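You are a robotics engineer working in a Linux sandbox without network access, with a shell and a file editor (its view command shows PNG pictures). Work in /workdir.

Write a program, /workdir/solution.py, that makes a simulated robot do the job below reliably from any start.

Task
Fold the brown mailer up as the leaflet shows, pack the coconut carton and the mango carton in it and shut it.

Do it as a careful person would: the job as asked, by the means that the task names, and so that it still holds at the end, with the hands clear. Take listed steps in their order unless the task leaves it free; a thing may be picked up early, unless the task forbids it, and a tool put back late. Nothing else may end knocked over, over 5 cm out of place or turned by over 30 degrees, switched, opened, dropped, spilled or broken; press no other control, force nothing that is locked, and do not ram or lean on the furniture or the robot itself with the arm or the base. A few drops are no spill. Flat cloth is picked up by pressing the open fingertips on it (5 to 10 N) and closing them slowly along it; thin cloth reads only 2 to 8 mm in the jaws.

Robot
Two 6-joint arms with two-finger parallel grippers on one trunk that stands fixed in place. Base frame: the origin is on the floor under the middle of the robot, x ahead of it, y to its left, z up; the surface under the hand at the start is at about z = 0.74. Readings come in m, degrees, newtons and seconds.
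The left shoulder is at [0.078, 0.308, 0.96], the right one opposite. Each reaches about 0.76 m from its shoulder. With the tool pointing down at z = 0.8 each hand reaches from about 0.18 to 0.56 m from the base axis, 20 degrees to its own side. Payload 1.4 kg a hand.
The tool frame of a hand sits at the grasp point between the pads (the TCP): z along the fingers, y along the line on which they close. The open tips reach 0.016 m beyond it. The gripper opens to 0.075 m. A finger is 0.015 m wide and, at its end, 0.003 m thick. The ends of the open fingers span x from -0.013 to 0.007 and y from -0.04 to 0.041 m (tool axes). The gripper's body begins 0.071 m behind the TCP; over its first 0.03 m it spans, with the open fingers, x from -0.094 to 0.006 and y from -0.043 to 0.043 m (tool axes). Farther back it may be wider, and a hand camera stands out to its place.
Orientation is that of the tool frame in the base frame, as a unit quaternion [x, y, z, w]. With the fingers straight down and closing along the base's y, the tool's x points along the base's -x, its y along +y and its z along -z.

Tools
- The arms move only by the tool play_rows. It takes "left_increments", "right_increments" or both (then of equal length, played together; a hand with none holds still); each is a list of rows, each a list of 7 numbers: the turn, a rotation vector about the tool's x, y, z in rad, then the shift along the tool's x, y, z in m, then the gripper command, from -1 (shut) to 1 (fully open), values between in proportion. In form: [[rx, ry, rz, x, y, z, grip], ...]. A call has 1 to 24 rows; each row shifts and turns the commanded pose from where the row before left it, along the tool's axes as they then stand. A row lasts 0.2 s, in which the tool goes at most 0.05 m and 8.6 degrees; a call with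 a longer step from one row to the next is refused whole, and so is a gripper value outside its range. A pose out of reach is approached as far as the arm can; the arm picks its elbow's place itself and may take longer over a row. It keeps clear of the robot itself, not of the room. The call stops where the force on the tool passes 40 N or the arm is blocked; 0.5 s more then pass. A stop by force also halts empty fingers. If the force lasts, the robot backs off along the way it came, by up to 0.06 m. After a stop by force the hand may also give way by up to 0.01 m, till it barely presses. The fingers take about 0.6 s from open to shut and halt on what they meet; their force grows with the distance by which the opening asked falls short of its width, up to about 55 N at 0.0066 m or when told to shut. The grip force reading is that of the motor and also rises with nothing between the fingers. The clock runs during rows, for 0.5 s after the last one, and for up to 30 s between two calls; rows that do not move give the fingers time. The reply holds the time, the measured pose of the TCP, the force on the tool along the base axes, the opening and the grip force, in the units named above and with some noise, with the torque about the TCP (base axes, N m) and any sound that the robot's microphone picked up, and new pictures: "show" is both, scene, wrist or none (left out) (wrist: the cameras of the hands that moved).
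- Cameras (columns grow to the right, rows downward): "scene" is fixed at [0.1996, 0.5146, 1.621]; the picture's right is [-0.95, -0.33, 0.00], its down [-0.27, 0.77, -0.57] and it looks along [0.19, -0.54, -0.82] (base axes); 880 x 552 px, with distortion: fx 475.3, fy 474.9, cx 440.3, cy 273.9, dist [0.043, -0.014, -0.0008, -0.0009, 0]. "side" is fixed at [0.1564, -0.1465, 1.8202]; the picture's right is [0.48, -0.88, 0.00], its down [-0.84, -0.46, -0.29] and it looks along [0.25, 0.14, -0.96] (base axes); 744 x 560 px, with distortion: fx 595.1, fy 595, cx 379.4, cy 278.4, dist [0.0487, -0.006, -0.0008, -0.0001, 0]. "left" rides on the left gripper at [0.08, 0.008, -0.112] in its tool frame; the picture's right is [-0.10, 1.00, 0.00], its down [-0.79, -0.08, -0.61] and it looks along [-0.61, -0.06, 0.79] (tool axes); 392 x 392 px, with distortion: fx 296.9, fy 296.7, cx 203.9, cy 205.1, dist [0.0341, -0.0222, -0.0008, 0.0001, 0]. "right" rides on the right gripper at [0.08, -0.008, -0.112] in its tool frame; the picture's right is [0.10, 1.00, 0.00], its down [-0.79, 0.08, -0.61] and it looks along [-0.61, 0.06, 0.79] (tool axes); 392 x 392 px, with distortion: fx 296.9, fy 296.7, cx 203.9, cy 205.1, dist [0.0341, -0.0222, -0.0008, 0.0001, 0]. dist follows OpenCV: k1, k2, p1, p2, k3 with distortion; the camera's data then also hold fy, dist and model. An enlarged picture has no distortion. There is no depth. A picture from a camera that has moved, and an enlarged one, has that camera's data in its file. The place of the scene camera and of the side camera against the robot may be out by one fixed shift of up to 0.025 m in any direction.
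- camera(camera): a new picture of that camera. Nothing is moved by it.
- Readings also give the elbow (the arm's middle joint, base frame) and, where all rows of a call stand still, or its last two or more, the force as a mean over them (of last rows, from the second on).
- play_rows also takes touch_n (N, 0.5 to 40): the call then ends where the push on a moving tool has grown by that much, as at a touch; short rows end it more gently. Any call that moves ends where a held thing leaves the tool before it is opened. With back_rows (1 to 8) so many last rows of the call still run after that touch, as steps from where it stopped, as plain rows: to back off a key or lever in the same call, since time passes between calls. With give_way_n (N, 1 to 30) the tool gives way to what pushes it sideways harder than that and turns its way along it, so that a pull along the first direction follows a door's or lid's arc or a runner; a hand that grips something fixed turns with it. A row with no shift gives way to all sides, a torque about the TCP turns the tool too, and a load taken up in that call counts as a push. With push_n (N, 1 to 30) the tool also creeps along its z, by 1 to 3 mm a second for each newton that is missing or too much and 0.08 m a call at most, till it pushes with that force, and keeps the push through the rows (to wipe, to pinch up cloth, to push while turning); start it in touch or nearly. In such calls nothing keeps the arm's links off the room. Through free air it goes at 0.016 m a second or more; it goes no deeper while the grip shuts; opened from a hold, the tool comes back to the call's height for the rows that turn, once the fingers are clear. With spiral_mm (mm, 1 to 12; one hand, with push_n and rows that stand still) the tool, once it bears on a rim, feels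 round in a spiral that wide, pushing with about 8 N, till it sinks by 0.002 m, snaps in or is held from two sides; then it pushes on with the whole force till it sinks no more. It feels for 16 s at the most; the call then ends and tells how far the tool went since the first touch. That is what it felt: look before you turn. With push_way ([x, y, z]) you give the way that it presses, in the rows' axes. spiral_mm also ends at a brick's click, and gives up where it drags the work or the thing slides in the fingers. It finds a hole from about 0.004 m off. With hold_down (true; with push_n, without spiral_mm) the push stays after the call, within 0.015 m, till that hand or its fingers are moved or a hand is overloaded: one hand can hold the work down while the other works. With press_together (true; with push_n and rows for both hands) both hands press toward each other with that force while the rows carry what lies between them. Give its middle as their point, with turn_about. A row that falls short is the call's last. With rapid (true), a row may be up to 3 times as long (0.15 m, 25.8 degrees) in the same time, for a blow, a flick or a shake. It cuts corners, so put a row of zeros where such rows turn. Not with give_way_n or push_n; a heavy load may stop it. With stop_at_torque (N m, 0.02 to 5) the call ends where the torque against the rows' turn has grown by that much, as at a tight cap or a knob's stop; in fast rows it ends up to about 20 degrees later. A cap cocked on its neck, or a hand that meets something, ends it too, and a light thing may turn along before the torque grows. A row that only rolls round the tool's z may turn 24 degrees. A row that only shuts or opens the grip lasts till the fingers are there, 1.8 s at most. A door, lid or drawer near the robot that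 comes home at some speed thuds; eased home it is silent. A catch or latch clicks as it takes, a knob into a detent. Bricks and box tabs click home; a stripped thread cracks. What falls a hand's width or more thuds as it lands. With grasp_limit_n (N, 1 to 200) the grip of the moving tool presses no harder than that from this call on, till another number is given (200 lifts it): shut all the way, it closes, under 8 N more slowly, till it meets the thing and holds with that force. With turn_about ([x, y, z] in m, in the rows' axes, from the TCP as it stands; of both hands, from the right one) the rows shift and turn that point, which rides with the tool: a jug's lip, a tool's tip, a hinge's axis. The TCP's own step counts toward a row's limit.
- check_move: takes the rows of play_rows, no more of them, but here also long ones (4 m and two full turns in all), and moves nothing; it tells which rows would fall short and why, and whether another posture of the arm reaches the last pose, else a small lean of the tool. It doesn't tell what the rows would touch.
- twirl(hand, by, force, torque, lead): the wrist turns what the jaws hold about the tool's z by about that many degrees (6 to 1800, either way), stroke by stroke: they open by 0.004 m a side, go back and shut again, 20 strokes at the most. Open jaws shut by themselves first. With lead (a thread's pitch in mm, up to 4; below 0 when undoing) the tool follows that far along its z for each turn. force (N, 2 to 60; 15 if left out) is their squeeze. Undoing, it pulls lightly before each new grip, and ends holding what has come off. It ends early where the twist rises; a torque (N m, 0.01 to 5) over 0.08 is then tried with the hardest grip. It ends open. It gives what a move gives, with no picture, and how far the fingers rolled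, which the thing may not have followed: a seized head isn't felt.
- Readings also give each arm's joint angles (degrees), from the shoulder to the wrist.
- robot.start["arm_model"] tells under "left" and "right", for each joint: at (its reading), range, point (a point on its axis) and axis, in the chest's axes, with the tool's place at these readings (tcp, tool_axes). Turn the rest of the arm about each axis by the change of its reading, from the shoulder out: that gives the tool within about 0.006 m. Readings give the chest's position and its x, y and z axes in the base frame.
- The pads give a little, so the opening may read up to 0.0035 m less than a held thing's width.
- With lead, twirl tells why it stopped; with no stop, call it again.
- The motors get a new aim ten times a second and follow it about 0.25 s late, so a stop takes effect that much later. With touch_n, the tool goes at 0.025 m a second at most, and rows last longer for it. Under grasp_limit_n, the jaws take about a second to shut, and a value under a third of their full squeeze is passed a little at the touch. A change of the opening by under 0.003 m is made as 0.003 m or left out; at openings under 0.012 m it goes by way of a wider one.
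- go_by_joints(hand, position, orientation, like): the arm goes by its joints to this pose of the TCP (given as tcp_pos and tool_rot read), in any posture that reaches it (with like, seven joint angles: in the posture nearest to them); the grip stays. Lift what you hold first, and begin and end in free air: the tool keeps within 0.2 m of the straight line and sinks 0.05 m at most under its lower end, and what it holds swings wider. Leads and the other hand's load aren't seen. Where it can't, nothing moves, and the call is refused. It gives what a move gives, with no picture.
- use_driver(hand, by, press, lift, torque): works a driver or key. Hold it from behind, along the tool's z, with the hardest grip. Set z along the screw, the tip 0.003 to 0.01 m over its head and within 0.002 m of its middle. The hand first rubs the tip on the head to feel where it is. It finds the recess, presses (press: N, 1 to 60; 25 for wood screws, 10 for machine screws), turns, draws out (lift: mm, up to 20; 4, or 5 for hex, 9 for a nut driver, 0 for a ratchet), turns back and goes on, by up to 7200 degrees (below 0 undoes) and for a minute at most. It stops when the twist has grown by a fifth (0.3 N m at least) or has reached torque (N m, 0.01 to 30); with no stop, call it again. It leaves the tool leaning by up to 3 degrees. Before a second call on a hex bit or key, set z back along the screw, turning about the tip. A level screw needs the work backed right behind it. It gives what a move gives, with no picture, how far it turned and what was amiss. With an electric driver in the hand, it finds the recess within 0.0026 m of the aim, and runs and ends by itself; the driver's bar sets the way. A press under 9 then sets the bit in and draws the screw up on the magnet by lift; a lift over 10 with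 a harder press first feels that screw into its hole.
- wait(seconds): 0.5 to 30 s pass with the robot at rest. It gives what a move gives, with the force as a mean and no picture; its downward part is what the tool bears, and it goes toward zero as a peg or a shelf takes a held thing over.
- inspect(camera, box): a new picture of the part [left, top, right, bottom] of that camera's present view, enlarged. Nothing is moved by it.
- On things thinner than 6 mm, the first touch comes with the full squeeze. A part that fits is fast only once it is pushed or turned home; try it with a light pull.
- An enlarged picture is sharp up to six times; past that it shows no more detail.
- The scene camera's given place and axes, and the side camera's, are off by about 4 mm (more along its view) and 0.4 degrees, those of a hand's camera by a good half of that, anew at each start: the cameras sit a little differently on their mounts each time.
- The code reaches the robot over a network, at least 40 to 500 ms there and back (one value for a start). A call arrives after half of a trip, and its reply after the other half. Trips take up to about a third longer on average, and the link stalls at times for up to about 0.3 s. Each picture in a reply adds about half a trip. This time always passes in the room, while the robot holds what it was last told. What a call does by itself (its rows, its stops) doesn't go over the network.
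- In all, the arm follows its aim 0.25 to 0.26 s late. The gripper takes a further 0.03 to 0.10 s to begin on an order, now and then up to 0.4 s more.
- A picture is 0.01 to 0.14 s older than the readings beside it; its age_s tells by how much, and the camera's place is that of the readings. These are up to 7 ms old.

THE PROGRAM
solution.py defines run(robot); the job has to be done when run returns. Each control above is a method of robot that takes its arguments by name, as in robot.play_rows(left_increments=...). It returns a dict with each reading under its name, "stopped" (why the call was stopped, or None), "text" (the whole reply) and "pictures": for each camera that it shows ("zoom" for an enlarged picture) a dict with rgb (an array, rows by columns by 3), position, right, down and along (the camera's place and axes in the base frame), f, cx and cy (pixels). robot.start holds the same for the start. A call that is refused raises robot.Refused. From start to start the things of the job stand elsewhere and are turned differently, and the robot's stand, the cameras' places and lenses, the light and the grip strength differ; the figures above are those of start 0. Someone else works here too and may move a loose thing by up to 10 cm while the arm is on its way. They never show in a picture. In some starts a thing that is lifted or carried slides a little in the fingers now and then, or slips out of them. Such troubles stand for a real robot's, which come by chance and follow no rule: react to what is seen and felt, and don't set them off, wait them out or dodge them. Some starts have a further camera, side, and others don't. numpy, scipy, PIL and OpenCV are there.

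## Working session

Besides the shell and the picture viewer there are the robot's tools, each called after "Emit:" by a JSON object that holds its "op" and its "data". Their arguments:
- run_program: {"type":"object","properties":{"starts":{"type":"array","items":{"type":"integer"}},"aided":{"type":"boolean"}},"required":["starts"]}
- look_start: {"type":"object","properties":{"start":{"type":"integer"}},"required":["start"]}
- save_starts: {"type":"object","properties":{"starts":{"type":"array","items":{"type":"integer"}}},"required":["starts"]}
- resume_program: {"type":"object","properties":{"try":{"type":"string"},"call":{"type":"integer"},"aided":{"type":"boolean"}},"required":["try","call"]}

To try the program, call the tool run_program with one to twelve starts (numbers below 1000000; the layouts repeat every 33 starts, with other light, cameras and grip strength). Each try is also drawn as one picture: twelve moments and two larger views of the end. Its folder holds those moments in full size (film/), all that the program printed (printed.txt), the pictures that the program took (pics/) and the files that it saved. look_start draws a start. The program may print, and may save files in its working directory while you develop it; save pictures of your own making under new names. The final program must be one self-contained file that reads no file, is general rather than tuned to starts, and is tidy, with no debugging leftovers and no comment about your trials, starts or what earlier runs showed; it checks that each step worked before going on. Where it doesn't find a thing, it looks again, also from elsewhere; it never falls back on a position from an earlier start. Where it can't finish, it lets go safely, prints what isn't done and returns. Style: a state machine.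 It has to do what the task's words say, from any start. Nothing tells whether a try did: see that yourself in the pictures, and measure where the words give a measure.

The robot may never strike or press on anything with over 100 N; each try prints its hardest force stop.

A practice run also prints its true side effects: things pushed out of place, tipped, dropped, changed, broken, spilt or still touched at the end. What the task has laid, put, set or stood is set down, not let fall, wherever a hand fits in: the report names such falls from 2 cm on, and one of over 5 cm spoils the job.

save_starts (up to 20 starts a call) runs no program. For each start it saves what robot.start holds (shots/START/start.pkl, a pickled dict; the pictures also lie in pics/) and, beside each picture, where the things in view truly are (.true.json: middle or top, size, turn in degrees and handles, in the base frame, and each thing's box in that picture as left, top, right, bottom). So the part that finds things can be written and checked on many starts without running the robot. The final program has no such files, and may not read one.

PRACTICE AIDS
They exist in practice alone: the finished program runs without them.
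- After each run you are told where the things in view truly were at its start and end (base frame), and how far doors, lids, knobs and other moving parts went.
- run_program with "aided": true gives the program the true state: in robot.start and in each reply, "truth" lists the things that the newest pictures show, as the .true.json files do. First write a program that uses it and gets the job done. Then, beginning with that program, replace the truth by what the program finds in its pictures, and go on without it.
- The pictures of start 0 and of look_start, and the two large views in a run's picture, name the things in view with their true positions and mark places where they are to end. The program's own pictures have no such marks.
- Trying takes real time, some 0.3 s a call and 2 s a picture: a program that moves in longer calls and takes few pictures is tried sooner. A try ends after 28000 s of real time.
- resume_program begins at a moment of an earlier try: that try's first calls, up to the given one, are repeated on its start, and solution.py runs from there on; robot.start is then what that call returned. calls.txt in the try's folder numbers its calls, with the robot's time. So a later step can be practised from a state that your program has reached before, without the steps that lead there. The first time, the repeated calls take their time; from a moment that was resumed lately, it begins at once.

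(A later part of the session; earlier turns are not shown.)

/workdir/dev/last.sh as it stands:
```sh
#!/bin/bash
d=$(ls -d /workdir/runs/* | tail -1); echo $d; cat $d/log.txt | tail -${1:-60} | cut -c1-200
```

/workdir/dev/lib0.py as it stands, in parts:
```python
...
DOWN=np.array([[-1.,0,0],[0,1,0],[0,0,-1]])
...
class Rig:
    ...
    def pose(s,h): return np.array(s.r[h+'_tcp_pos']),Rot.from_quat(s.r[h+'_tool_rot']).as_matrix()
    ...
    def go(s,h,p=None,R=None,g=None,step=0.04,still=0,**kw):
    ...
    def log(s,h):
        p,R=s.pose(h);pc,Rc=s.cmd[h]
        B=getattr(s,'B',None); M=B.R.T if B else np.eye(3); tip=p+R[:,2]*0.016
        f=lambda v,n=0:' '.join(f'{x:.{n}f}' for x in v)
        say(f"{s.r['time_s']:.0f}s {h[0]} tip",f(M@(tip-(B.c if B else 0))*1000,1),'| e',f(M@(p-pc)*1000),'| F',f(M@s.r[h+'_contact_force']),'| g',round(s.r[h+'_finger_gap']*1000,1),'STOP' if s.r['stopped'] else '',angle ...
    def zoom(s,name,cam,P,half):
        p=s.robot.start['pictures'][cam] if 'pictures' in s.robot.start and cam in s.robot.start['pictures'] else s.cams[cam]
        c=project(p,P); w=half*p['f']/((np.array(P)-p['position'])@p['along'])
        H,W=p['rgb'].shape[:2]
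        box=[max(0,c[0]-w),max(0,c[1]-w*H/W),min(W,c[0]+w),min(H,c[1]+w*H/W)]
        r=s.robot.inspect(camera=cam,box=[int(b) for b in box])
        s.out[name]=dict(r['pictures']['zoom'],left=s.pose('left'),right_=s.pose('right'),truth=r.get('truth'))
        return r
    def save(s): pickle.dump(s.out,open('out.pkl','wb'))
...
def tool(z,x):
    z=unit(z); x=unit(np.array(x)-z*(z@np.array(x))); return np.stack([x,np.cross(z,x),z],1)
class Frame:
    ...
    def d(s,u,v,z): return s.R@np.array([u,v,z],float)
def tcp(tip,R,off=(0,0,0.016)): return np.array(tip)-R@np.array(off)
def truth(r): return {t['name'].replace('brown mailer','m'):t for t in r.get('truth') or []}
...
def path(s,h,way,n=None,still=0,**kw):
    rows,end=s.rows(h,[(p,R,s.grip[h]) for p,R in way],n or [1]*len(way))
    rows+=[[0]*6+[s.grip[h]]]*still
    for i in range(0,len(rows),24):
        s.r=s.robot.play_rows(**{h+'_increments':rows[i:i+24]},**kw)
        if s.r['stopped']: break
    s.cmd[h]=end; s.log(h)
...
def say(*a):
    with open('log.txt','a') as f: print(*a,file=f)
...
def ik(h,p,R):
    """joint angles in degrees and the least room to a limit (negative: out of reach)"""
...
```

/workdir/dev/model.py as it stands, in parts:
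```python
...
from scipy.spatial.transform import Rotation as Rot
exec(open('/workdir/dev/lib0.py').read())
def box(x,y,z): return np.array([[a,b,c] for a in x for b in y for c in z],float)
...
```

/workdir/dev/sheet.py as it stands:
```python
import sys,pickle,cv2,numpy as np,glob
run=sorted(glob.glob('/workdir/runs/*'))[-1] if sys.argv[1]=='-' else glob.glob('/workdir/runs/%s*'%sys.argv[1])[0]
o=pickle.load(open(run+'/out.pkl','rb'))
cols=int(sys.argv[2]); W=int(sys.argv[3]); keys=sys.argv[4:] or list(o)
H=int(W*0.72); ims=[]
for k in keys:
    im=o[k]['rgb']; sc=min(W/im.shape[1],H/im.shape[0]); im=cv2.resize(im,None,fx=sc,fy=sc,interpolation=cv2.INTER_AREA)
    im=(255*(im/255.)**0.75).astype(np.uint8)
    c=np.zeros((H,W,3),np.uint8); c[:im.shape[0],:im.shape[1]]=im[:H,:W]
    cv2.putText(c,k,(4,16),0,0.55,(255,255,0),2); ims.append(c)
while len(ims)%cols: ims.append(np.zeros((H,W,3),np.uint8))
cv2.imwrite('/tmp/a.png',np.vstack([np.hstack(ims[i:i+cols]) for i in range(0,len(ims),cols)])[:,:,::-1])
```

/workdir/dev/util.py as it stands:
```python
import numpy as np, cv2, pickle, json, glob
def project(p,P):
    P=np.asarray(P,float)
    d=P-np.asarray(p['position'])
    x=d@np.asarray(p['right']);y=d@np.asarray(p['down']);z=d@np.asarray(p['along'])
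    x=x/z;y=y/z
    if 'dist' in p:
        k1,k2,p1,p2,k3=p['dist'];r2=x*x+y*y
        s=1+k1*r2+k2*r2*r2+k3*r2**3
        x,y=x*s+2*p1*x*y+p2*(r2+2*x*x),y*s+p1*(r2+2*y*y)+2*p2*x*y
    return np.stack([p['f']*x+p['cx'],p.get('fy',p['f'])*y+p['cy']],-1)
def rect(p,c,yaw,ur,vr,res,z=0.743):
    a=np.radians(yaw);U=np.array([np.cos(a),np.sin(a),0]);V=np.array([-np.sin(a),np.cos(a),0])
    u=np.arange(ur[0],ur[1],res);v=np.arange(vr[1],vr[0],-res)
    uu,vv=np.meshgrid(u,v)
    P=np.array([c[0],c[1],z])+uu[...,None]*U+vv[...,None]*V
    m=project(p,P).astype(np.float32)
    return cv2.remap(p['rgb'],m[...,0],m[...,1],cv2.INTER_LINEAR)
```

Emit:
{"op": "run_program", "data": {"starts": [0], "aided": true}}

```text
start 0: the program ran to its end; ended at 75 s after 30 calls; force stops 0; side effects: mailer is still touched; picture: runs/011_start0/film.png
truly, at the start (base frame, m): brown mailer middle [0.341, -0.045, 0.741], turned -112.0 degrees; coconut carton middle [0.597, 0.165, 0.75], turned 138.0 degrees; brown mailer inside top [0.345, -0.047, 0.743], turned -112.0 degrees; mango carton middle [0.528, -0.393, 0.75], turned 57.0 degrees; brown mailer left inner wall middle [0.414, 0.135, 0.741], turned to 0.0 degrees (shut 90.0, open 0.0); brown mailer right inner wall middle [0.269, -0.225, 0.741], turned to 0.0 degrees (shut 90.0, open 0.0); brown mailer left front ear middle [0.304, 0.094, 0.741], turned to -0.0 degrees (shut 90.0, open 0.0); brown mailer left wall top middle [0.401, 0.103, 0.741], turned to 0.0 degrees (shut 90.0, open 0.0); brown mailer right wall top middle [0.282, -0.193, 0.741], turned to 0.0 degrees (shut 90.0, open 0.0); brown mailer left outer wall middle [0.388, 0.071, 0.741], turned to -0.0 degrees (shut 90.0, open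 0.0); brown mailer right back ear middle [0.379, -0.184, 0.741], turned to 0.0 degrees (shut 90.0, open 0.0)
truly, at the end (base frame, m): brown mailer middle [0.333, -0.065, 0.741], turned -114.0 degrees; coconut carton middle [0.597, 0.165, 0.75], turned 138.0 degrees; brown mailer inside top [0.337, -0.067, 0.743], turned -114.0 degrees; mango carton middle [0.528, -0.393, 0.75], turned 57.0 degrees; brown mailer left inner wall middle [0.408, 0.104, 0.774], turned to 8.2 degrees (shut 90.0, open 0.0); brown mailer left wall top middle [0.397, 0.08, 0.752], turned to 23.8 degrees (shut 90.0, open 0.0); brown mailer right outer wall middle [0.283, -0.179, 0.742], turned to 0.0 degrees (shut 90.0, open 0.0); brown mailer front wall middle [0.253, -0.03, 0.742], turned to 0.0 degrees (shut 90.0, open 0.0); brown mailer back wall middle [0.414, -0.101, 0.741], turned to -0.0 degrees (shut 90.0, open 0.0); brown mailer right front ear middle [0.207, -0.135, 0.742], turned to 0.0 degrees (shut 90.0, open 0.0); brown mailer left outer wall middle [0.383, 0.049, 0.746], turned to 8.1 degrees (shut 90.0, open 0.0); brown mailer right back ear middle [0.366, -0.205, 0.742], turned to 0.0 degrees (shut 90.0, open 0.0); brown mailer right wall top middle [0.269, -0.211, 0.742], turned to 0.0 degrees (shut 90.0, open 0.0); brown mailer left front ear middle [0.3, 0.075, 0.742], turned to 0.0 degrees (shut 90.0, open 0.0); brown mailer right inner wall middle [0.255, -0.243, 0.742], turned to -0.0 degrees (shut 90.0, open 0.0); brown mailer left back ear middle [0.459, 0.005, 0.742], turned to 0.0 degrees (shut 90.0, open 0.0)
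truly, parts that move: brown mailer left inner wall turns from 90 (shut) to 0 (open) degrees: 0 at the start, 0 to 20.6 on the way, 8.2 at the end; brown mailer right inner wall turns from 90 (shut) to 0 (open) degrees: 0 at the start, 0 to 0 on the way, -0 at the end; brown mailer left front ear turns from 90 (shut) to 0 (open) degrees: -0 at the start, -0 to -0 on the way, 0 at the end; brown mailer left wall top turns from 90 (shut) to 0 (open) degrees: 0 at the start, 0 to 40 on the way, 23.8 at the end; brown mailer right wall top turns from 90 (shut) to 0 (open) degrees: 0 at the start, 0 to 0 on the way, 0 at the end; brown mailer left outer wall turns from 90 (shut) to 0 (open) degrees: -0 at the start, -0 to 22.3 on the way, 8.1 at the end; brown mailer right back ear turns from 90 (shut) to 0 (open) degrees: 0 at the start, 0 to 0 on the way, 0 at the end; brown mailer right outer wall turns from 90 (shut) to 0 (open) degrees: -0 at the start, -0 to -0 on the way, 0 at the end
```

```bash
cd /workdir; dev/last.sh | tail -n +10; python3 dev/sheet.py - 4 330
```

```text
18s l tip -183.8 -4.8 7.6 | e -14 -2 -2 | F -4 2 4 | g 75.0  [341 -45 741 -112/0] 
21s l tip -180.9 -4.7 21.2 | e -9 -2 -6 | F -2 1 -2 | g 75.0  [341 -45 741 -112/0] leinwa=2 leouwa=3 lewato=2
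24s l tip -176.0 -4.9 38.2 | e -12 -2 -5 | F -5 0 -1 | g 75.0  [341 -45 741 -112/0] leinwa=8 leouwa=5 lewato=8
26s l tip -170.3 -4.9 48.5 | e -15 -2 -5 | F -6 0 -0 | g 75.0  [341 -45 741 -112/0] leinwa=13 leouwa=5 lewato=13
28s l tip -158.7 -4.9 57.7 | e -15 -2 -5 | F -5 0 1 | g 75.0  [341 -45 741 -112/0] leinwa=18 lewato=30
30s l tip -214.7 -2.0 77.9 | e -1 1 -2 | F 0 -1 0 | g 0.0  [341 -45 741 -112/0] leinwa=6 lewato=11
32s l tip -254.8 -0.2 5.8 | e -4 3 -4 | F 1 -2 1 | g 0.0  [341 -45 741 -112/0] leinwa=6 lewato=11
34s l tip -250.8 -3.8 6.2 | e -1 -1 1 | F 1 -0 2 | g 0.0  [341 -45 741 -112/0] leinwa=6 lewato=11
35s l tip -215.7 -7.4 3.4 | e -4 -4 -2 | F -6 4 2 | g 0.0  [341 -45 741 -112/0] leinwa=6 lewato=11
fold 60
38s l tip -189.3 -6.7 35.0 | e -7 -4 -4 | F -5 1 1 | g 0.0  [342 -45 741 -112/0] leinwa=21 lewato=30
40s l tip -207.7 -7.0 8.8 | e -3 -4 1 | F -0 -3 2 | g 0.0  [342 -45 741 -112/0] leinwa=9 lewato=14
fold 100
44s l tip -158.2 -5.3 38.7 | e -6 -2 -5 | F -4 3 -1 | g 0.0  [342 -45 741 -112/0] leinwa=16 leouwa=22 lewato=28
47s l tip -203.5 -4.5 8.8 | e 1 -1 1 | F 0 -2 1 | g 0.0  [342 -45 741 -112/0] leinwa=8 leouwa=8 lewato=14
fold 135
51s l tip -144.9 -4.5 24.2 | e -16 -1 -7 | F -11 -1 4 | g 0.0  [338 -54 741 -113/0] leinwa=16 leouwa=15 lewato=38
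56s l tip -203.9 -3.6 9.9 | e 0 -1 2 | F 1 -3 2 | g 0.0  [338 -54 741 -113/0] leinwa=8 leouwa=8 lewato=17
fold 165
60s l tip -123.8 -4.6 8.1 | e -7 -2 -3 | F -3 -1 2 | g 0.0  [333 -65 741 -114/0] leinwa=14 leouwa=16 lewato=40
65s l tip -202.3 -2.9 9.6 | e 2 0 2 | F 1 -3 0 | g 0.0  [333 -65 741 -114/0] leinwa=8 leouwa=8 lewato=24
74s l tip -202.7 -3.0 9.3 | e 2 -0 1 | F 0 -0 1 | g 0.0  [333 -65 741 -114/0] leinwa=8 leouwa=8 lewato=24
129.8996605873108
```

View /tmp/a.png

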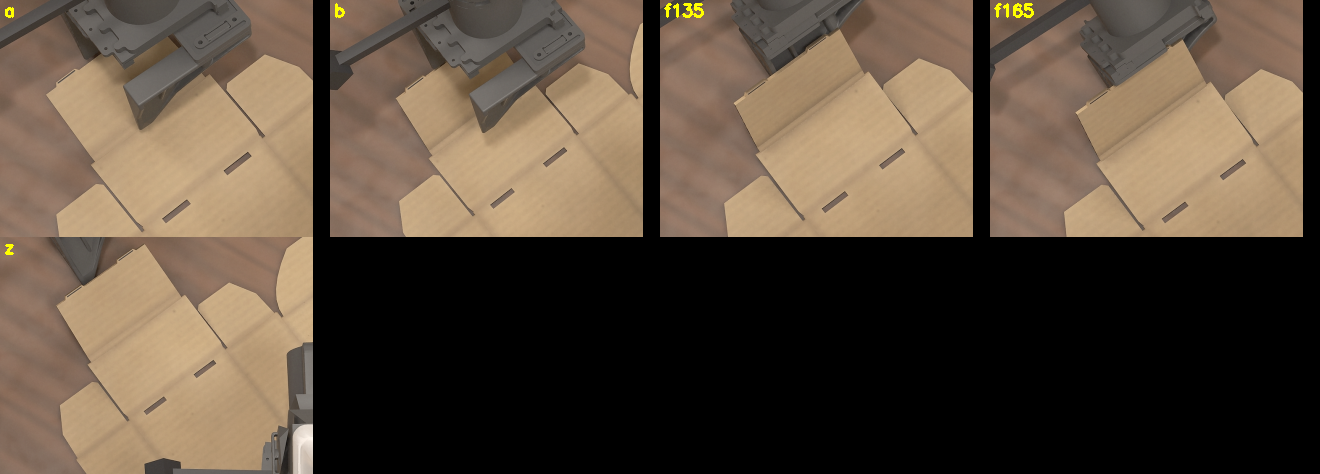

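```bash
cd /workdir; cat dev/lib0.py > solution.py; cat >> solution.py <<'E'
def run(robot):
    t0=time.time()
    s=Rig(robot); s.cams={'side':robot.camera(camera='side')['pictures']['side']}
    m=truth(robot.start)['m']; B=s.B=Frame(m['centre'],m['yaw'])
    L,R_='left','right'
    t=np.radians(35); Rl=tool(B.d(np.sin(t),0,-np.cos(t)),B.d(0,-1,0))
    off=np.array([-0.003,0,0.016]); z0=0
    P=lambda u,z: tcp(B(u,0,z),Rl,off)
    def arc(a0,a1,r=50,da=10,r1=None,c=-93,still=1):
        A=np.linspace(a0,a1,int(abs(a1-a0)/da)+2)
        path(s,L,[(P(c-q*np.cos(a),z0+q*np.sin(a)),Rl) for a,q in zip(np.radians(A),np.linspace(r,r1 or r,len(A)))],still=still)
    s.go(L,P(-200,10),Rl)
    s.go(L,P(-150,12),Rl,step=0.02)
    for a,w in ((60,1),(90,1),(90,15),(115,1),(135,1),(135,15)):
        say('fold',a,w)
        arc(15 if a==60 else 25,a,still=w)
        if a>100 and w==1: s.zoom('f%d'%a,'side',B(-80,0,30),0.13)
        arc(a,25)
    s.r=robot.wait(seconds=10); s.log(L)
    s.zoom('z','side',B(-100,0,30),0.15)
    s.save(); say(time.time()-t0)
E
```

```text
(no output)
```

Emit:
{"op": "resume_program", "data": {"try": "011_start0", "call": 30, "aided": true}}

```text
start 0: the program ran to its end; ended at 134 s after 20 calls; force stops 0; side effects: mailer is still touched; picture: runs/012_start0/film.png
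truly, at the start (base frame, m): brown mailer middle [0.341, -0.045, 0.741], turned -112.0 degrees; coconut carton middle [0.597, 0.165, 0.75], turned 138.0 degrees; brown mailer inside top [0.345, -0.047, 0.743], turned -112.0 degrees; mango carton middle [0.528, -0.393, 0.75], turned 57.0 degrees; brown mailer left inner wall middle [0.414, 0.135, 0.741], turned to 0.0 degrees (shut 90.0, open 0.0); brown mailer right inner wall middle [0.269, -0.225, 0.741], turned to 0.0 degrees (shut 90.0, open 0.0); brown mailer left front ear middle [0.304, 0.094, 0.741], turned to -0.0 degrees (shut 90.0, open 0.0); brown mailer left wall top middle [0.401, 0.103, 0.741], turned to 0.0 degrees (shut 90.0, open 0.0); brown mailer right wall top middle [0.282, -0.193, 0.741], turned to 0.0 degrees (shut 90.0, open 0.0); brown mailer left outer wall middle [0.388, 0.071, 0.741], turned to -0.0 degrees (shut 90.0, open 0.0); brown mailer right back ear middle [0.379, -0.184, 0.741], turned to 0.0 degrees (shut 90.0, open 0.0)
truly, at the end (base frame, m): brown mailer middle [0.333, -0.065, 0.741], turned -114.0 degrees; coconut carton middle [0.597, 0.165, 0.75], turned 138.0 degrees; brown mailer inside top [0.337, -0.066, 0.743], turned -114.0 degrees; mango carton middle [0.528, -0.393, 0.75], turned 57.0 degrees; brown mailer left outer wall middle [0.374, 0.027, 0.772], turned to 76.8 degrees (shut 90.0, open 0.0); brown mailer left wall top middle [0.377, 0.034, 0.806], turned to 3.4 degrees (shut 90.0, open 0.0); brown mailer right outer wall middle [0.283, -0.179, 0.742], turned to 0.0 degrees (shut 90.0, open 0.0); brown mailer left inner wall middle [0.378, 0.036, 0.841], turned to 7.4 degrees (shut 90.0, open 0.0); brown mailer left front ear middle [0.3, 0.075,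 0.742], turned to 0.0 degrees (shut 90.0, open 0.0); brown mailer front wall middle [0.253, -0.029, 0.742], turned to 0.0 degrees (shut 90.0, open 0.0); brown mailer left back ear middle [0.459, 0.005, 0.742], turned to 0.0 degrees (shut 90.0, open 0.0); brown mailer back wall middle [0.414, -0.1, 0.741], turned to -0.0 degrees (shut 90.0, open 0.0); brown mailer right front ear middle [0.207, -0.135, 0.742], turned to 0.0 degrees (shut 90.0, open 0.0); brown mailer right back ear middle [0.366, -0.205, 0.742], turned to 0.0 degrees (shut 90.0, open 0.0); brown mailer right wall top middle [0.268, -0.211, 0.742], turned to -0.0 degrees (shut 90.0, open 0.0); brown mailer right inner wall middle [0.255, -0.242, 0.742], turned to -0.0 degrees (shut 90.0, open 0.0)
truly, parts that move: brown mailer left inner wall turns from 90 (shut) to 0 (open) degrees: 0 at the start, -0.7 to 20.6 on the way, 7.4 at the end; brown mailer right inner wall turns from 90 (shut) to 0 (open) degrees: 0 at the start, 0 to 0 on the way, -0 at the end; brown mailer left front ear turns from 90 (shut) to 0 (open) degrees: -0 at the start, -0 to -0 on the way, 0 at the end; brown mailer left wall top turns from 90 (shut) to 0 (open) degrees: 0 at the start, -7.1 to 43.9 on the way, 3.4 at the end; brown mailer right wall top turns from 90 (shut) to 0 (open) degrees: 0 at the start, 0 to 0 on the way, -0 at the end; brown mailer left outer wall turns from 90 (shut) to 0 (open) degrees: -0 at the start, -0 to 133.5 on the way, 76.8 at the end; brown mailer right back ear turns from 90 (shut) to 0 (open) degrees: 0 at the start, 0 to 0 on the way, 0 at the end; brown mailer right outer wall turns from 90 (shut) to 0 (open) degrees: -0 at the start, -0 to -0 on the way, 0 at the end
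```

```bash
cd /workdir; dev/last.sh; python3 dev/sheet.py - 4 330
```

```text
/workdir/runs/012_start0
77s l tip -198.1 -6.5 8.9 | e 1 -3 -1 | F -0 3 -0 | g 0.0  [333 -65 741 -114/0] leinwa=8 leouwa=8 lewato=24
78s l tip -152.3 -7.0 8.8 | e -2 -4 -3 | F -2 2 -1 | g 0.0  [333 -65 741 -114/0] leinwa=16 leouwa=15 lewato=44
fold 60 1
80s l tip -127.2 -5.6 38.0 | e -9 -3 -5 | F -6 2 3 | g 0.0  [333 -65 741 -114/0] leinwa=8 leouwa=48 lewato=24
82s l tip -142.5 -6.0 20.0 | e -4 -3 -1 | F -1 -3 3 | g 0.0  [333 -65 741 -114/0] leinwa=13 leouwa=28 lewato=38
fold 90 1
85s l tip -97.1 -5.8 51.7 | e -4 -3 2 | F -3 1 8 | g 0.0  [333 -65 741 -114/0] leouwa=81 lewato=-5
88s l tip -140.1 -5.6 22.5 | e -2 -3 1 | F -3 -4 5 | g 0.0  [333 -65 741 -114/0] leinwa=15 leouwa=32 lewato=33
fold 90 15
93s l tip -96.2 -5.1 52.0 | e -3 -2 2 | F -3 0 7 | g 0.0  [333 -65 741 -114/0] leouwa=83 lewato=-7
96s l tip -139.4 -4.3 22.6 | e -1 -1 1 | F -0 -4 4 | g 0.0  [333 -65 741 -114/0] leinwa=18 leouwa=33 lewato=32
fold 115 1
99s l tip -75.8 -5.7 44.6 | e -4 -3 -1 | F -2 0 1 | g 0.0  [333 -65 741 -114/0] leinwa=5 leouwa=110 lewato=-3
103s l tip -140.5 -5.8 20.0 | e -2 -3 -1 | F -0 -3 1 | g 0.0  [333 -65 741 -114/0] leinwa=6 leouwa=57
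fold 135 1
107s l tip -61.2 -6.3 35.4 | e -3 -3 0 | F -2 -2 2 | g 0.0  [333 -65 741 -114/0] leinwa=7 leouwa=133 lewato=4
111s l tip -140.3 -5.6 20.6 | e -2 -3 -0 | F -0 -2 1 | g 0.0  [333 -65 741 -114/0] leinwa=7 leouwa=70 lewato=3
fold 135 15
118s l tip -61.3 -7.0 35.7 | e -4 -4 0 | F -1 -2 2 | g 0.0  [333 -65 741 -114/0] leinwa=7 leouwa=133 lewato=3
122s l tip -140.2 -5.2 19.9 | e -2 -2 -1 | F 1 -3 1 | g 0.0  [333 -65 741 -114/0] leinwa=7 leouwa=77 lewato=3
133s l tip -140.3 -4.7 19.7 | e -2 -2 -1 | F 1 -1 0 | g 0.0  [333 -65 741 -114/0] leinwa=7 leouwa=77 lewato=3
82.7626416683197
```

View /tmp/a.png

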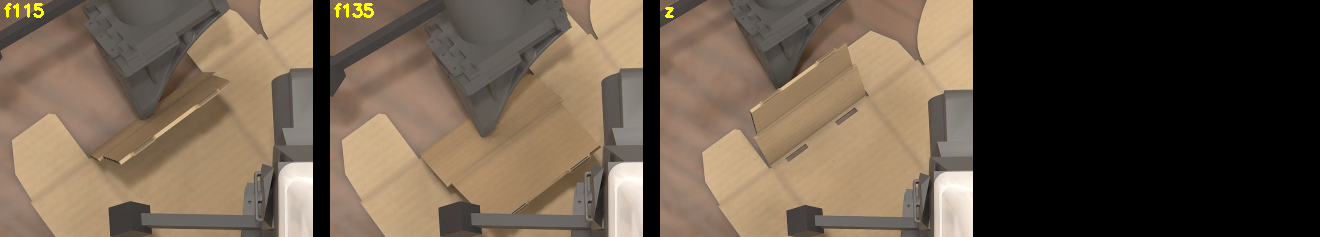

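```bash
cd /workdir; cat > /tmp/t.py <<'E'
import sys;sys.path.insert(0,'/workdir/dev')
from util import *
ims=[]
for i in range(33):
    s=pickle.load(open(f'shots/{i}/start.pkl','rb'))
    res=0.006
    im=rect(s['pictures']['side'],[0,0],-90,(-0.66,0.66),(0.0,1.0),res,0.74).copy()
    for x in (0.2,0.3,0.4,0.7): cv2.line(im,(0,int((1-x)/res)),(8,int((1-x)/res)),(255,255,0),1);cv2.line(im,(106,int((1-x)/res)),(114,int((1-x)/res)),(255,255,0),1)
    cv2.putText(im,str(i),(2,14),0,0.5,(0,255,0),2)
    ims.append(im)
    th={}
    for f in glob.glob(f'shots/{i}/pics/*.true.json'):
        for t in json.load(open(f))['things']: th[t['name']]=t
    for k,v in th.items():
        if 'leaflet' in k: print(i,v['centre'],v['size'],v['yaw'],end='; ')
ims+=[ims[0]*0]*2
cv2.imwrite('/tmp/a.png',np.vstack([np.hstack(ims[r*7:r*7+7]) for r in range(5)])[:,:,::-1])
E
python3 /tmp/t.py
```

```text
(no output)
```

View /tmp/a.png

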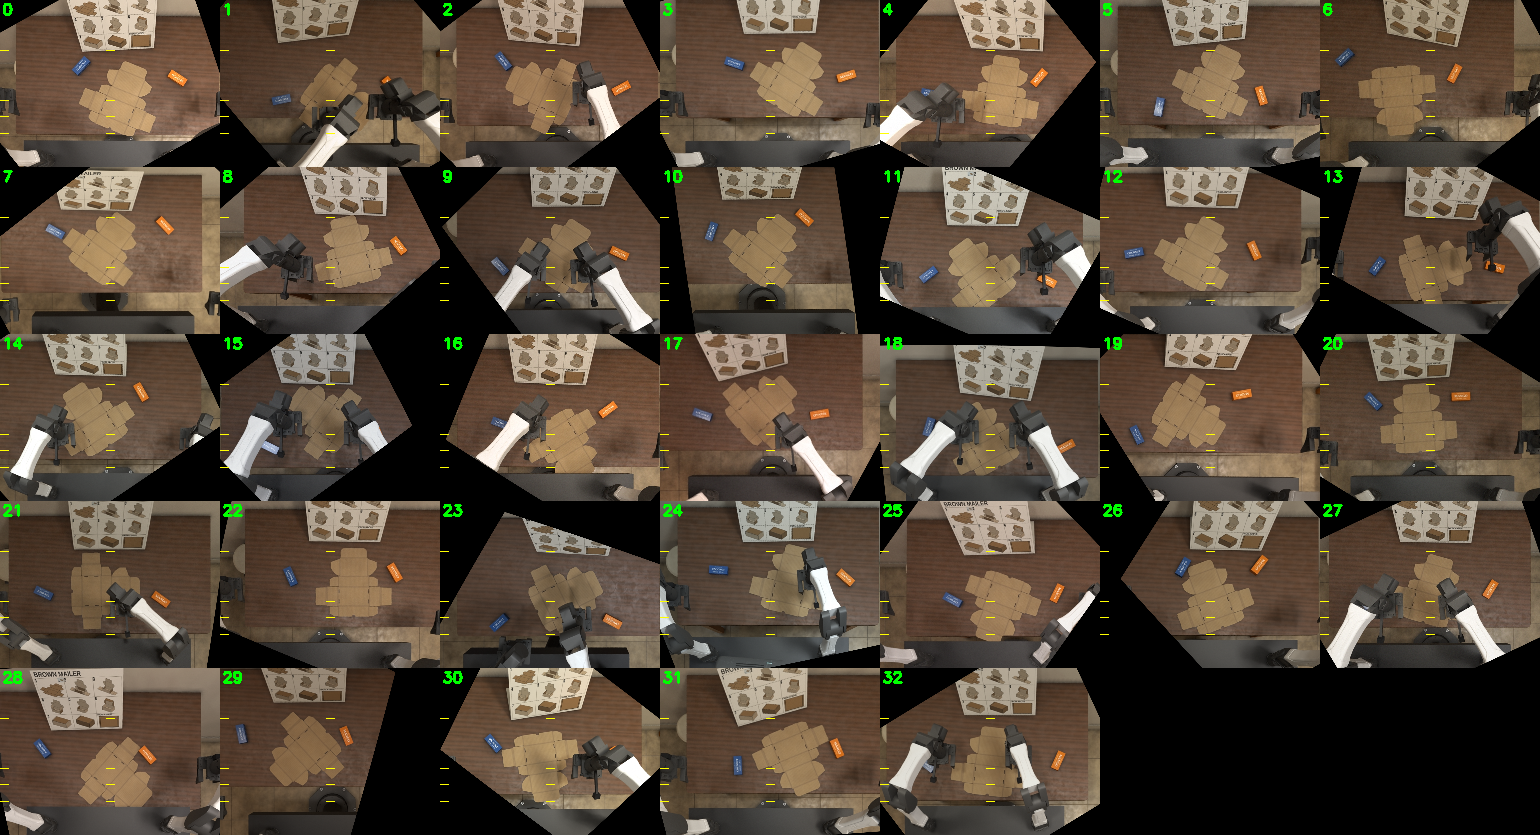

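```bash
cd /workdir; cat > /tmp/t.py <<'E'
import sys;sys.path.insert(0,'/workdir/dev')
from util import *
from collections import defaultdict
D=defaultdict(list)
for i in range(33):
    th={}
    for f in glob.glob(f'shots/{i}/pics/*.true.json'):
        for t in json.load(open(f))['things']: th[t['name']]=t
    m=th['brown mailer'];a=np.radians(m['yaw']);R=np.array([[np.cos(a),np.sin(a)],[-np.sin(a),np.cos(a)]])
    for k,v in th.items():
        if 'pivot' in v: D[k].append(np.r_[R@(np.array(v['pivot'][:2])-m['centre'][:2]),R@(np.array(v['centre'][:2])-m['centre'][:2])]*1000)
for k,v in sorted(D.items()): print(k[13:],len(v),np.mean(v,0).round(1),np.std(v,0).round(1))
E
python3 /tmp/t.py
cat dev/lib0.py > solution.py; cat >> solution.py <<'E'
def run(robot):
    s=Rig(robot)
    m=truth(robot.start)['m']; B=s.B=Frame(m['centre'],m['yaw'])
    s.go('left',[0.3,0.42,0.95],DOWN); s.go('right',[0.3,-0.42,0.95],DOWN)
    for cam in('side','scene'):
        s.zoom(cam,cam,B(0,80,0),0.33)
    for k,(u,v) in enumerate([(-120,0),(120,0),(0,190)]): s.zoom('side%d'%k,'side',B(u,v,0),0.17)
    for h,sg in (('left',-1),('right',1)):
        for k,(u,v,z,lu,lv,yaw) in enumerate([(110,0,130,0,0,0),(110,0,130,0,0,50),(110,-20,120,0,0,-50),(120,-10,50,0,0,0),(160,-20,60,.3,0,0),(170,0,70,.8,0,0),
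              (170,0,90,.6,0,80),(90,-70,60,.4,-.3,80),(120,100,70,.3,.2,80),(120,60,100,1.0,0,80),(20,-30,110,0,-.3,30),(110,0,130,0,0,0)]):
            R=tool(B.d(-sg*lu,-lv,-1),B.d(sg*np.sin(np.radians(yaw)),-np.cos(np.radians(yaw)),0)); p=tcp(B(sg*u,v,z),R)
            if ik(h,p,R)[1]<3: say('skip',h,k); continue
            s.go(h,p,R,still=3,show='wrist')
            s.out[h[0]+str(k)]=dict(s.r['pictures'][h],pose=s.pose(h),q=s.r[h+'_joint angles'])
        s.go(h,[0.3,-0.42*sg,0.95],DOWN)
    s.save()
E
```

```text
back wall 18 [-0.  56.5  0.2 88.2] [0.3 0.4 0.5 0.4]
front wall 16 [ -0.1 -56.5  -0.1 -87.6] [0.6 0.5 0.6 0.4]
left back ear 18 [ -89.8   88.8 -114.8   86.8] [0.5 0.5 0.5 0.6]
left front ear 19 [ -89.8  -88.7 -114.9  -86.5] [0.8 0.6 0.7 0.7]
left inner wall 15 [-163.    -0.2 -194.1   -0. ] [0.3 0.9 0.4 0.8]
left lid wing 13 [ -81.8  172.8 -104.9  174.9] [0.7 0.5 0.7 0.6]
left outer wall 19 [ -93.3    0.2 -124.9   -0. ] [0.4 0.6 0.4 0.6]
left wall top 15 [-1.561e+02 -2.000e-01 -1.597e+02 -1.000e-01] [0.4 0.8 0.3 0.7]
lid 17 [  0.2 119.4   0.3 174.5] [0.5 0.3 0.7 0.4]
right back ear 18 [ 89.9  88.9 114.9  86.8] [0.5 0.6 0.4 0.7]
right front ear 22 [ 89.9 -88.7 114.9 -86.6] [0.5 0.6 0.6 0.7]
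right inner wall 24 [163.1   0.  194.1  -0. ] [0.4 0.9 0.4 0.9]
right lid wing 15 [ 82.  172.8 105.4 174.8] [0.9 0.6 0.9 0.7]
right outer wall 21 [ 93.2  -0.  125.    0.2] [0.5 0.6 0.4 0.9]
right wall top 23 [156.3  -0.2 159.8  -0. ] [0.4 0.9 0.4 0.9]
tuck flap 12 [  0.4 229.1   0.5 257.3] [1.  0.3 1.1 0.4]
```

Emit:
{"op": "run_program", "data": {"starts": [32,20], "aided": true}}

```text
start 32: the program ran to its end; ended at 80 s after 33 calls; force stops 0; side effects: none; picture: runs/013_start32/film.png
truly, at the start (base frame, m): brown mailer middle [0.347, -0.007, 0.741], turned -97.0 degrees; coconut carton middle [0.411, 0.362, 0.75], turned -127.0 degrees; brown mailer inside top [0.351, -0.007, 0.743], turned -97.0 degrees; mango carton middle [0.432, -0.413, 0.75], turned 156.0 degrees; brown mailer left inner wall middle [0.369, 0.186, 0.741], turned to 0.0 degrees (shut 90.0, open 0.0); brown mailer left wall top middle [0.365, 0.152, 0.741], turned to 0.0 degrees (shut 90.0, open 0.0); brown mailer right inner wall middle [0.325, -0.2, 0.741], turned to 0.0 degrees (shut 90.0, open 0.0); brown mailer right wall top middle [0.329, -0.166, 0.741], turned to 0.0 degrees (shut 90.0, open 0.0); brown mailer left outer wall middle [0.361, 0.117, 0.741], turned to -0.0 degrees (shut 90.0, open 0.0); brown mailer right outer wall middle [0.333, -0.131, 0.741], turned to -0.0 degrees (shut 90.0, open 0.0); brown mailer right back ear middle [0.42, -0.131, 0.741], turned to 0.0 degrees (shut 90.0, open 0.0); brown mailer left front ear middle [0.274, 0.117, 0.741], turned to -0.0 degrees (shut 90.0, open 0.0); brown mailer left back ear middle [0.446, 0.097, 0.741], turned to 0.0 degrees (shut 90.0, open 0.0); brown mailer right front ear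 middle [0.248, -0.111, 0.741], turned to -0.0 degrees (shut 90.0, open 0.0); brown mailer right lid wing middle [0.509, -0.131, 0.741], turned to 0.0 degrees (shut 90.0, open 0.0); brown mailer back wall middle [0.435, -0.017, 0.741], turned to -0.0 degrees (shut 90.0, open 0.0)
truly, at the end (base frame, m): brown mailer middle [0.347, -0.007, 0.741], turned -97.0 degrees; coconut carton middle [0.411, 0.362, 0.75], turned -127.0 degrees; brown mailer inside top [0.351, -0.007, 0.743], turned -97.0 degrees; mango carton middle [0.432, -0.413, 0.75], turned 156.0 degrees; brown mailer right inner wall middle [0.325, -0.2, 0.741], turned to 0.0 degrees (shut 90.0, open 0.0); brown mailer left inner wall middle [0.369, 0.186, 0.741], turned to 0.0 degrees (shut 90.0, open 0.0); brown mailer right wall top middle [0.329, -0.166, 0.741], turned to 0.0 degrees (shut 90.0, open 0.0); brown mailer left wall top middle [0.365, 0.152, 0.741], turned to 0.0 degrees (shut 90.0, open 0.0); brown mailer right outer wall middle [0.333, -0.131, 0.741], turned to -0.0 degrees (shut 90.0, open 0.0); brown mailer left front ear middle [0.274, 0.117, 0.741], turned to -0.0 degrees (shut 90.0, open 0.0); brown mailer left outer wall middle [0.361, 0.117, 0.741], turned to -0.0 degrees (shut 90.0, open 0.0); brown mailer right back ear middle [0.42, -0.131, 0.741], turned to 0.0 degrees (shut 90.0, open 0.0); brown mailer right front ear middle [0.248, -0.111, 0.741], turned to -0.0 degrees (shut 90.0, open 0.0); brown mailer right lid wing middle [0.509, -0.131, 0.741], turned to 0.0 degrees (shut 90.0, open 0.0); brown mailer left back ear middle [0.446, 0.097, 0.741], turned to 0.0 degrees (shut 90.0, open 0.0)
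truly, parts that move: brown mailer left inner wall turns from 90 (shut) to 0 (open) degrees: 0 at the start, 0 to 0 on the way, 0 at the end; brown mailer left wall top turns from 90 (shut) to 0 (open) degrees: 0 at the start, 0 to 0 on the way, 0 at the end; brown mailer right inner wall turns from 90 (shut) to 0 (open) degrees: 0 at the start, 0 to 0 on the way, 0 at the end; brown mailer right wall top turns from 90 (shut) to 0 (open) degrees: 0 at the start, 0 to 0 on the way, 0 at the end; brown mailer left outer wall turns from 90 (shut) to 0 (open) degrees: -0 at the start, -0 to -0 on the way, -0 at the end; brown mailer right outer wall turns from 90 (shut) to 0 (open) degrees: -0 at the start, -0 to -0 on the way, -0 at the end; brown mailer right back ear turns from 90 (shut) to 0 (open) degrees: 0 at the start, 0 to 0 on the way, 0 at the end; brown mailer left front ear turns from 90 (shut) to 0 (open) degrees: -0 at the start, -0 to -0 on the way, -0 at the end

start 20: the program ran to its end; ended at 67 s after 32 calls; force stops 0; side effects: none; picture: runs/013_start20/film.png
truly, at the start (base frame, m): brown mailer middle [0.413, 0.069, 0.741], turned -86.0 degrees; coconut carton middle [0.592, 0.334, 0.75], turned -135.0 degrees; brown mailer inside top [0.417, 0.069, 0.743], turned -86.0 degrees; mango carton middle [0.618, -0.177, 0.75], turned -88.0 degrees; brown mailer left inner wall middle [0.4, 0.262, 0.741], turned to 0.0 degrees (shut 90.0, open 0.0); brown mailer right inner wall middle [0.426, -0.125, 0.741], turned to 0.0 degrees (shut 90.0, open 0.0); brown mailer left wall top middle [0.402, 0.228, 0.741], turned to 0.0 degrees (shut 90.0, open 0.0); brown mailer left front ear middle [0.319, 0.177, 0.741],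 turned to -0.0 degrees (shut 90.0, open 0.0); brown mailer right wall top middle [0.424, -0.091, 0.741], turned to 0.0 degrees (shut 90.0, open 0.0); brown mailer left outer wall middle [0.404, 0.193, 0.741], turned to -0.0 degrees (shut 90.0, open 0.0); brown mailer right front ear middle [0.334, -0.052, 0.741], turned to -0.0 degrees (shut 90.0, open 0.0)
truly, at the end (base frame, m): brown mailer middle [0.413, 0.069, 0.741], turned -86.0 degrees; coconut carton middle [0.592, 0.334, 0.75], turned -135.0 degrees; brown mailer inside top [0.417, 0.069, 0.743], turned -86.0 degrees; mango carton middle [0.618, -0.177, 0.75], turned -88.0 degrees; brown mailer left inner wall middle [0.4, 0.262, 0.741], turned to 0.0 degrees (shut 90.0, open 0.0); brown mailer left wall top middle [0.402, 0.228, 0.741], turned to 0.0 degrees (shut 90.0, open 0.0); brown mailer left front ear middle [0.319, 0.177, 0.741], turned to -0.0 degrees (shut 90.0, open 0.0); brown mailer left outer wall middle [0.404, 0.193, 0.741], turned to -0.0 degrees (shut 90.0, open 0.0); brown mailer left back ear middle [0.492, 0.189, 0.741], turned to 0.0 degrees (shut 90.0, open 0.0); brown mailer right inner wall middle [0.426, -0.125, 0.741], turned to 0.0 degrees (shut 90.0, open 0.0); brown mailer right wall top middle [0.424, -0.091, 0.741], turned to 0.0 degrees (shut 90.0, open 0.0); brown mailer front wall middle [0.325, 0.063, 0.741], turned to 0.0 degrees (shut 90.0, open 0.0); brown mailer left lid wing middle [0.58, 0.186, 0.741], turned to 0.0 degrees (shut 90.0, open 0.0); brown mailer right front ear middle [0.334, -0.052, 0.741], turned to -0.0 degrees (shut 90.0, open 0.0); brown mailer right outer wall middle [0.421, -0.056, 0.741], turned to -0.0 degrees (shut 90.0, open 0.0); brown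 mailer back wall middle [0.501, 0.075, 0.741], turned to -0.0 degrees (shut 90.0, open 0.0)
truly, parts that move: brown mailer left inner wall turns from 90 (shut) to 0 (open) degrees: 0 at the start, 0 to 0 on the way, 0 at the end; brown mailer right inner wall turns from 90 (shut) to 0 (open) degrees: 0 at the start, 0 to 0 on the way, 0 at the end; brown mailer left wall top turns from 90 (shut) to 0 (open) degrees: 0 at the start, 0 to 0 on the way, 0 at the end; brown mailer left front ear turns from 90 (shut) to 0 (open) degrees: -0 at the start, -0 to -0 on the way, -0 at the end; brown mailer right wall top turns from 90 (shut) to 0 (open) degrees: 0 at the start, 0 to 0 on the way, 0 at the end; brown mailer left outer wall turns from 90 (shut) to 0 (open) degrees: -0 at the start, -0 to -0 on the way, -0 at the end; brown mailer right front ear turns from 90 (shut) to 0 (open) degrees: -0 at the start, -0 to -0 on the way, -0 at the end; brown mailer left back ear turns from 90 (shut) to 0 (open) degrees: 0 at the start, 0 to 0 on the way, 0 at the end
```

```bash
cd /workdir; ls runs; grep skip runs/*start32/log.txt; python3 dev/sheet.py 013 8 200
```

```text
003_start0
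004_start0
005_start0
006_start0
007_start0
008_start0
009_start0
010_start0
011_start0
012_start0
013_start20
013_start32
```

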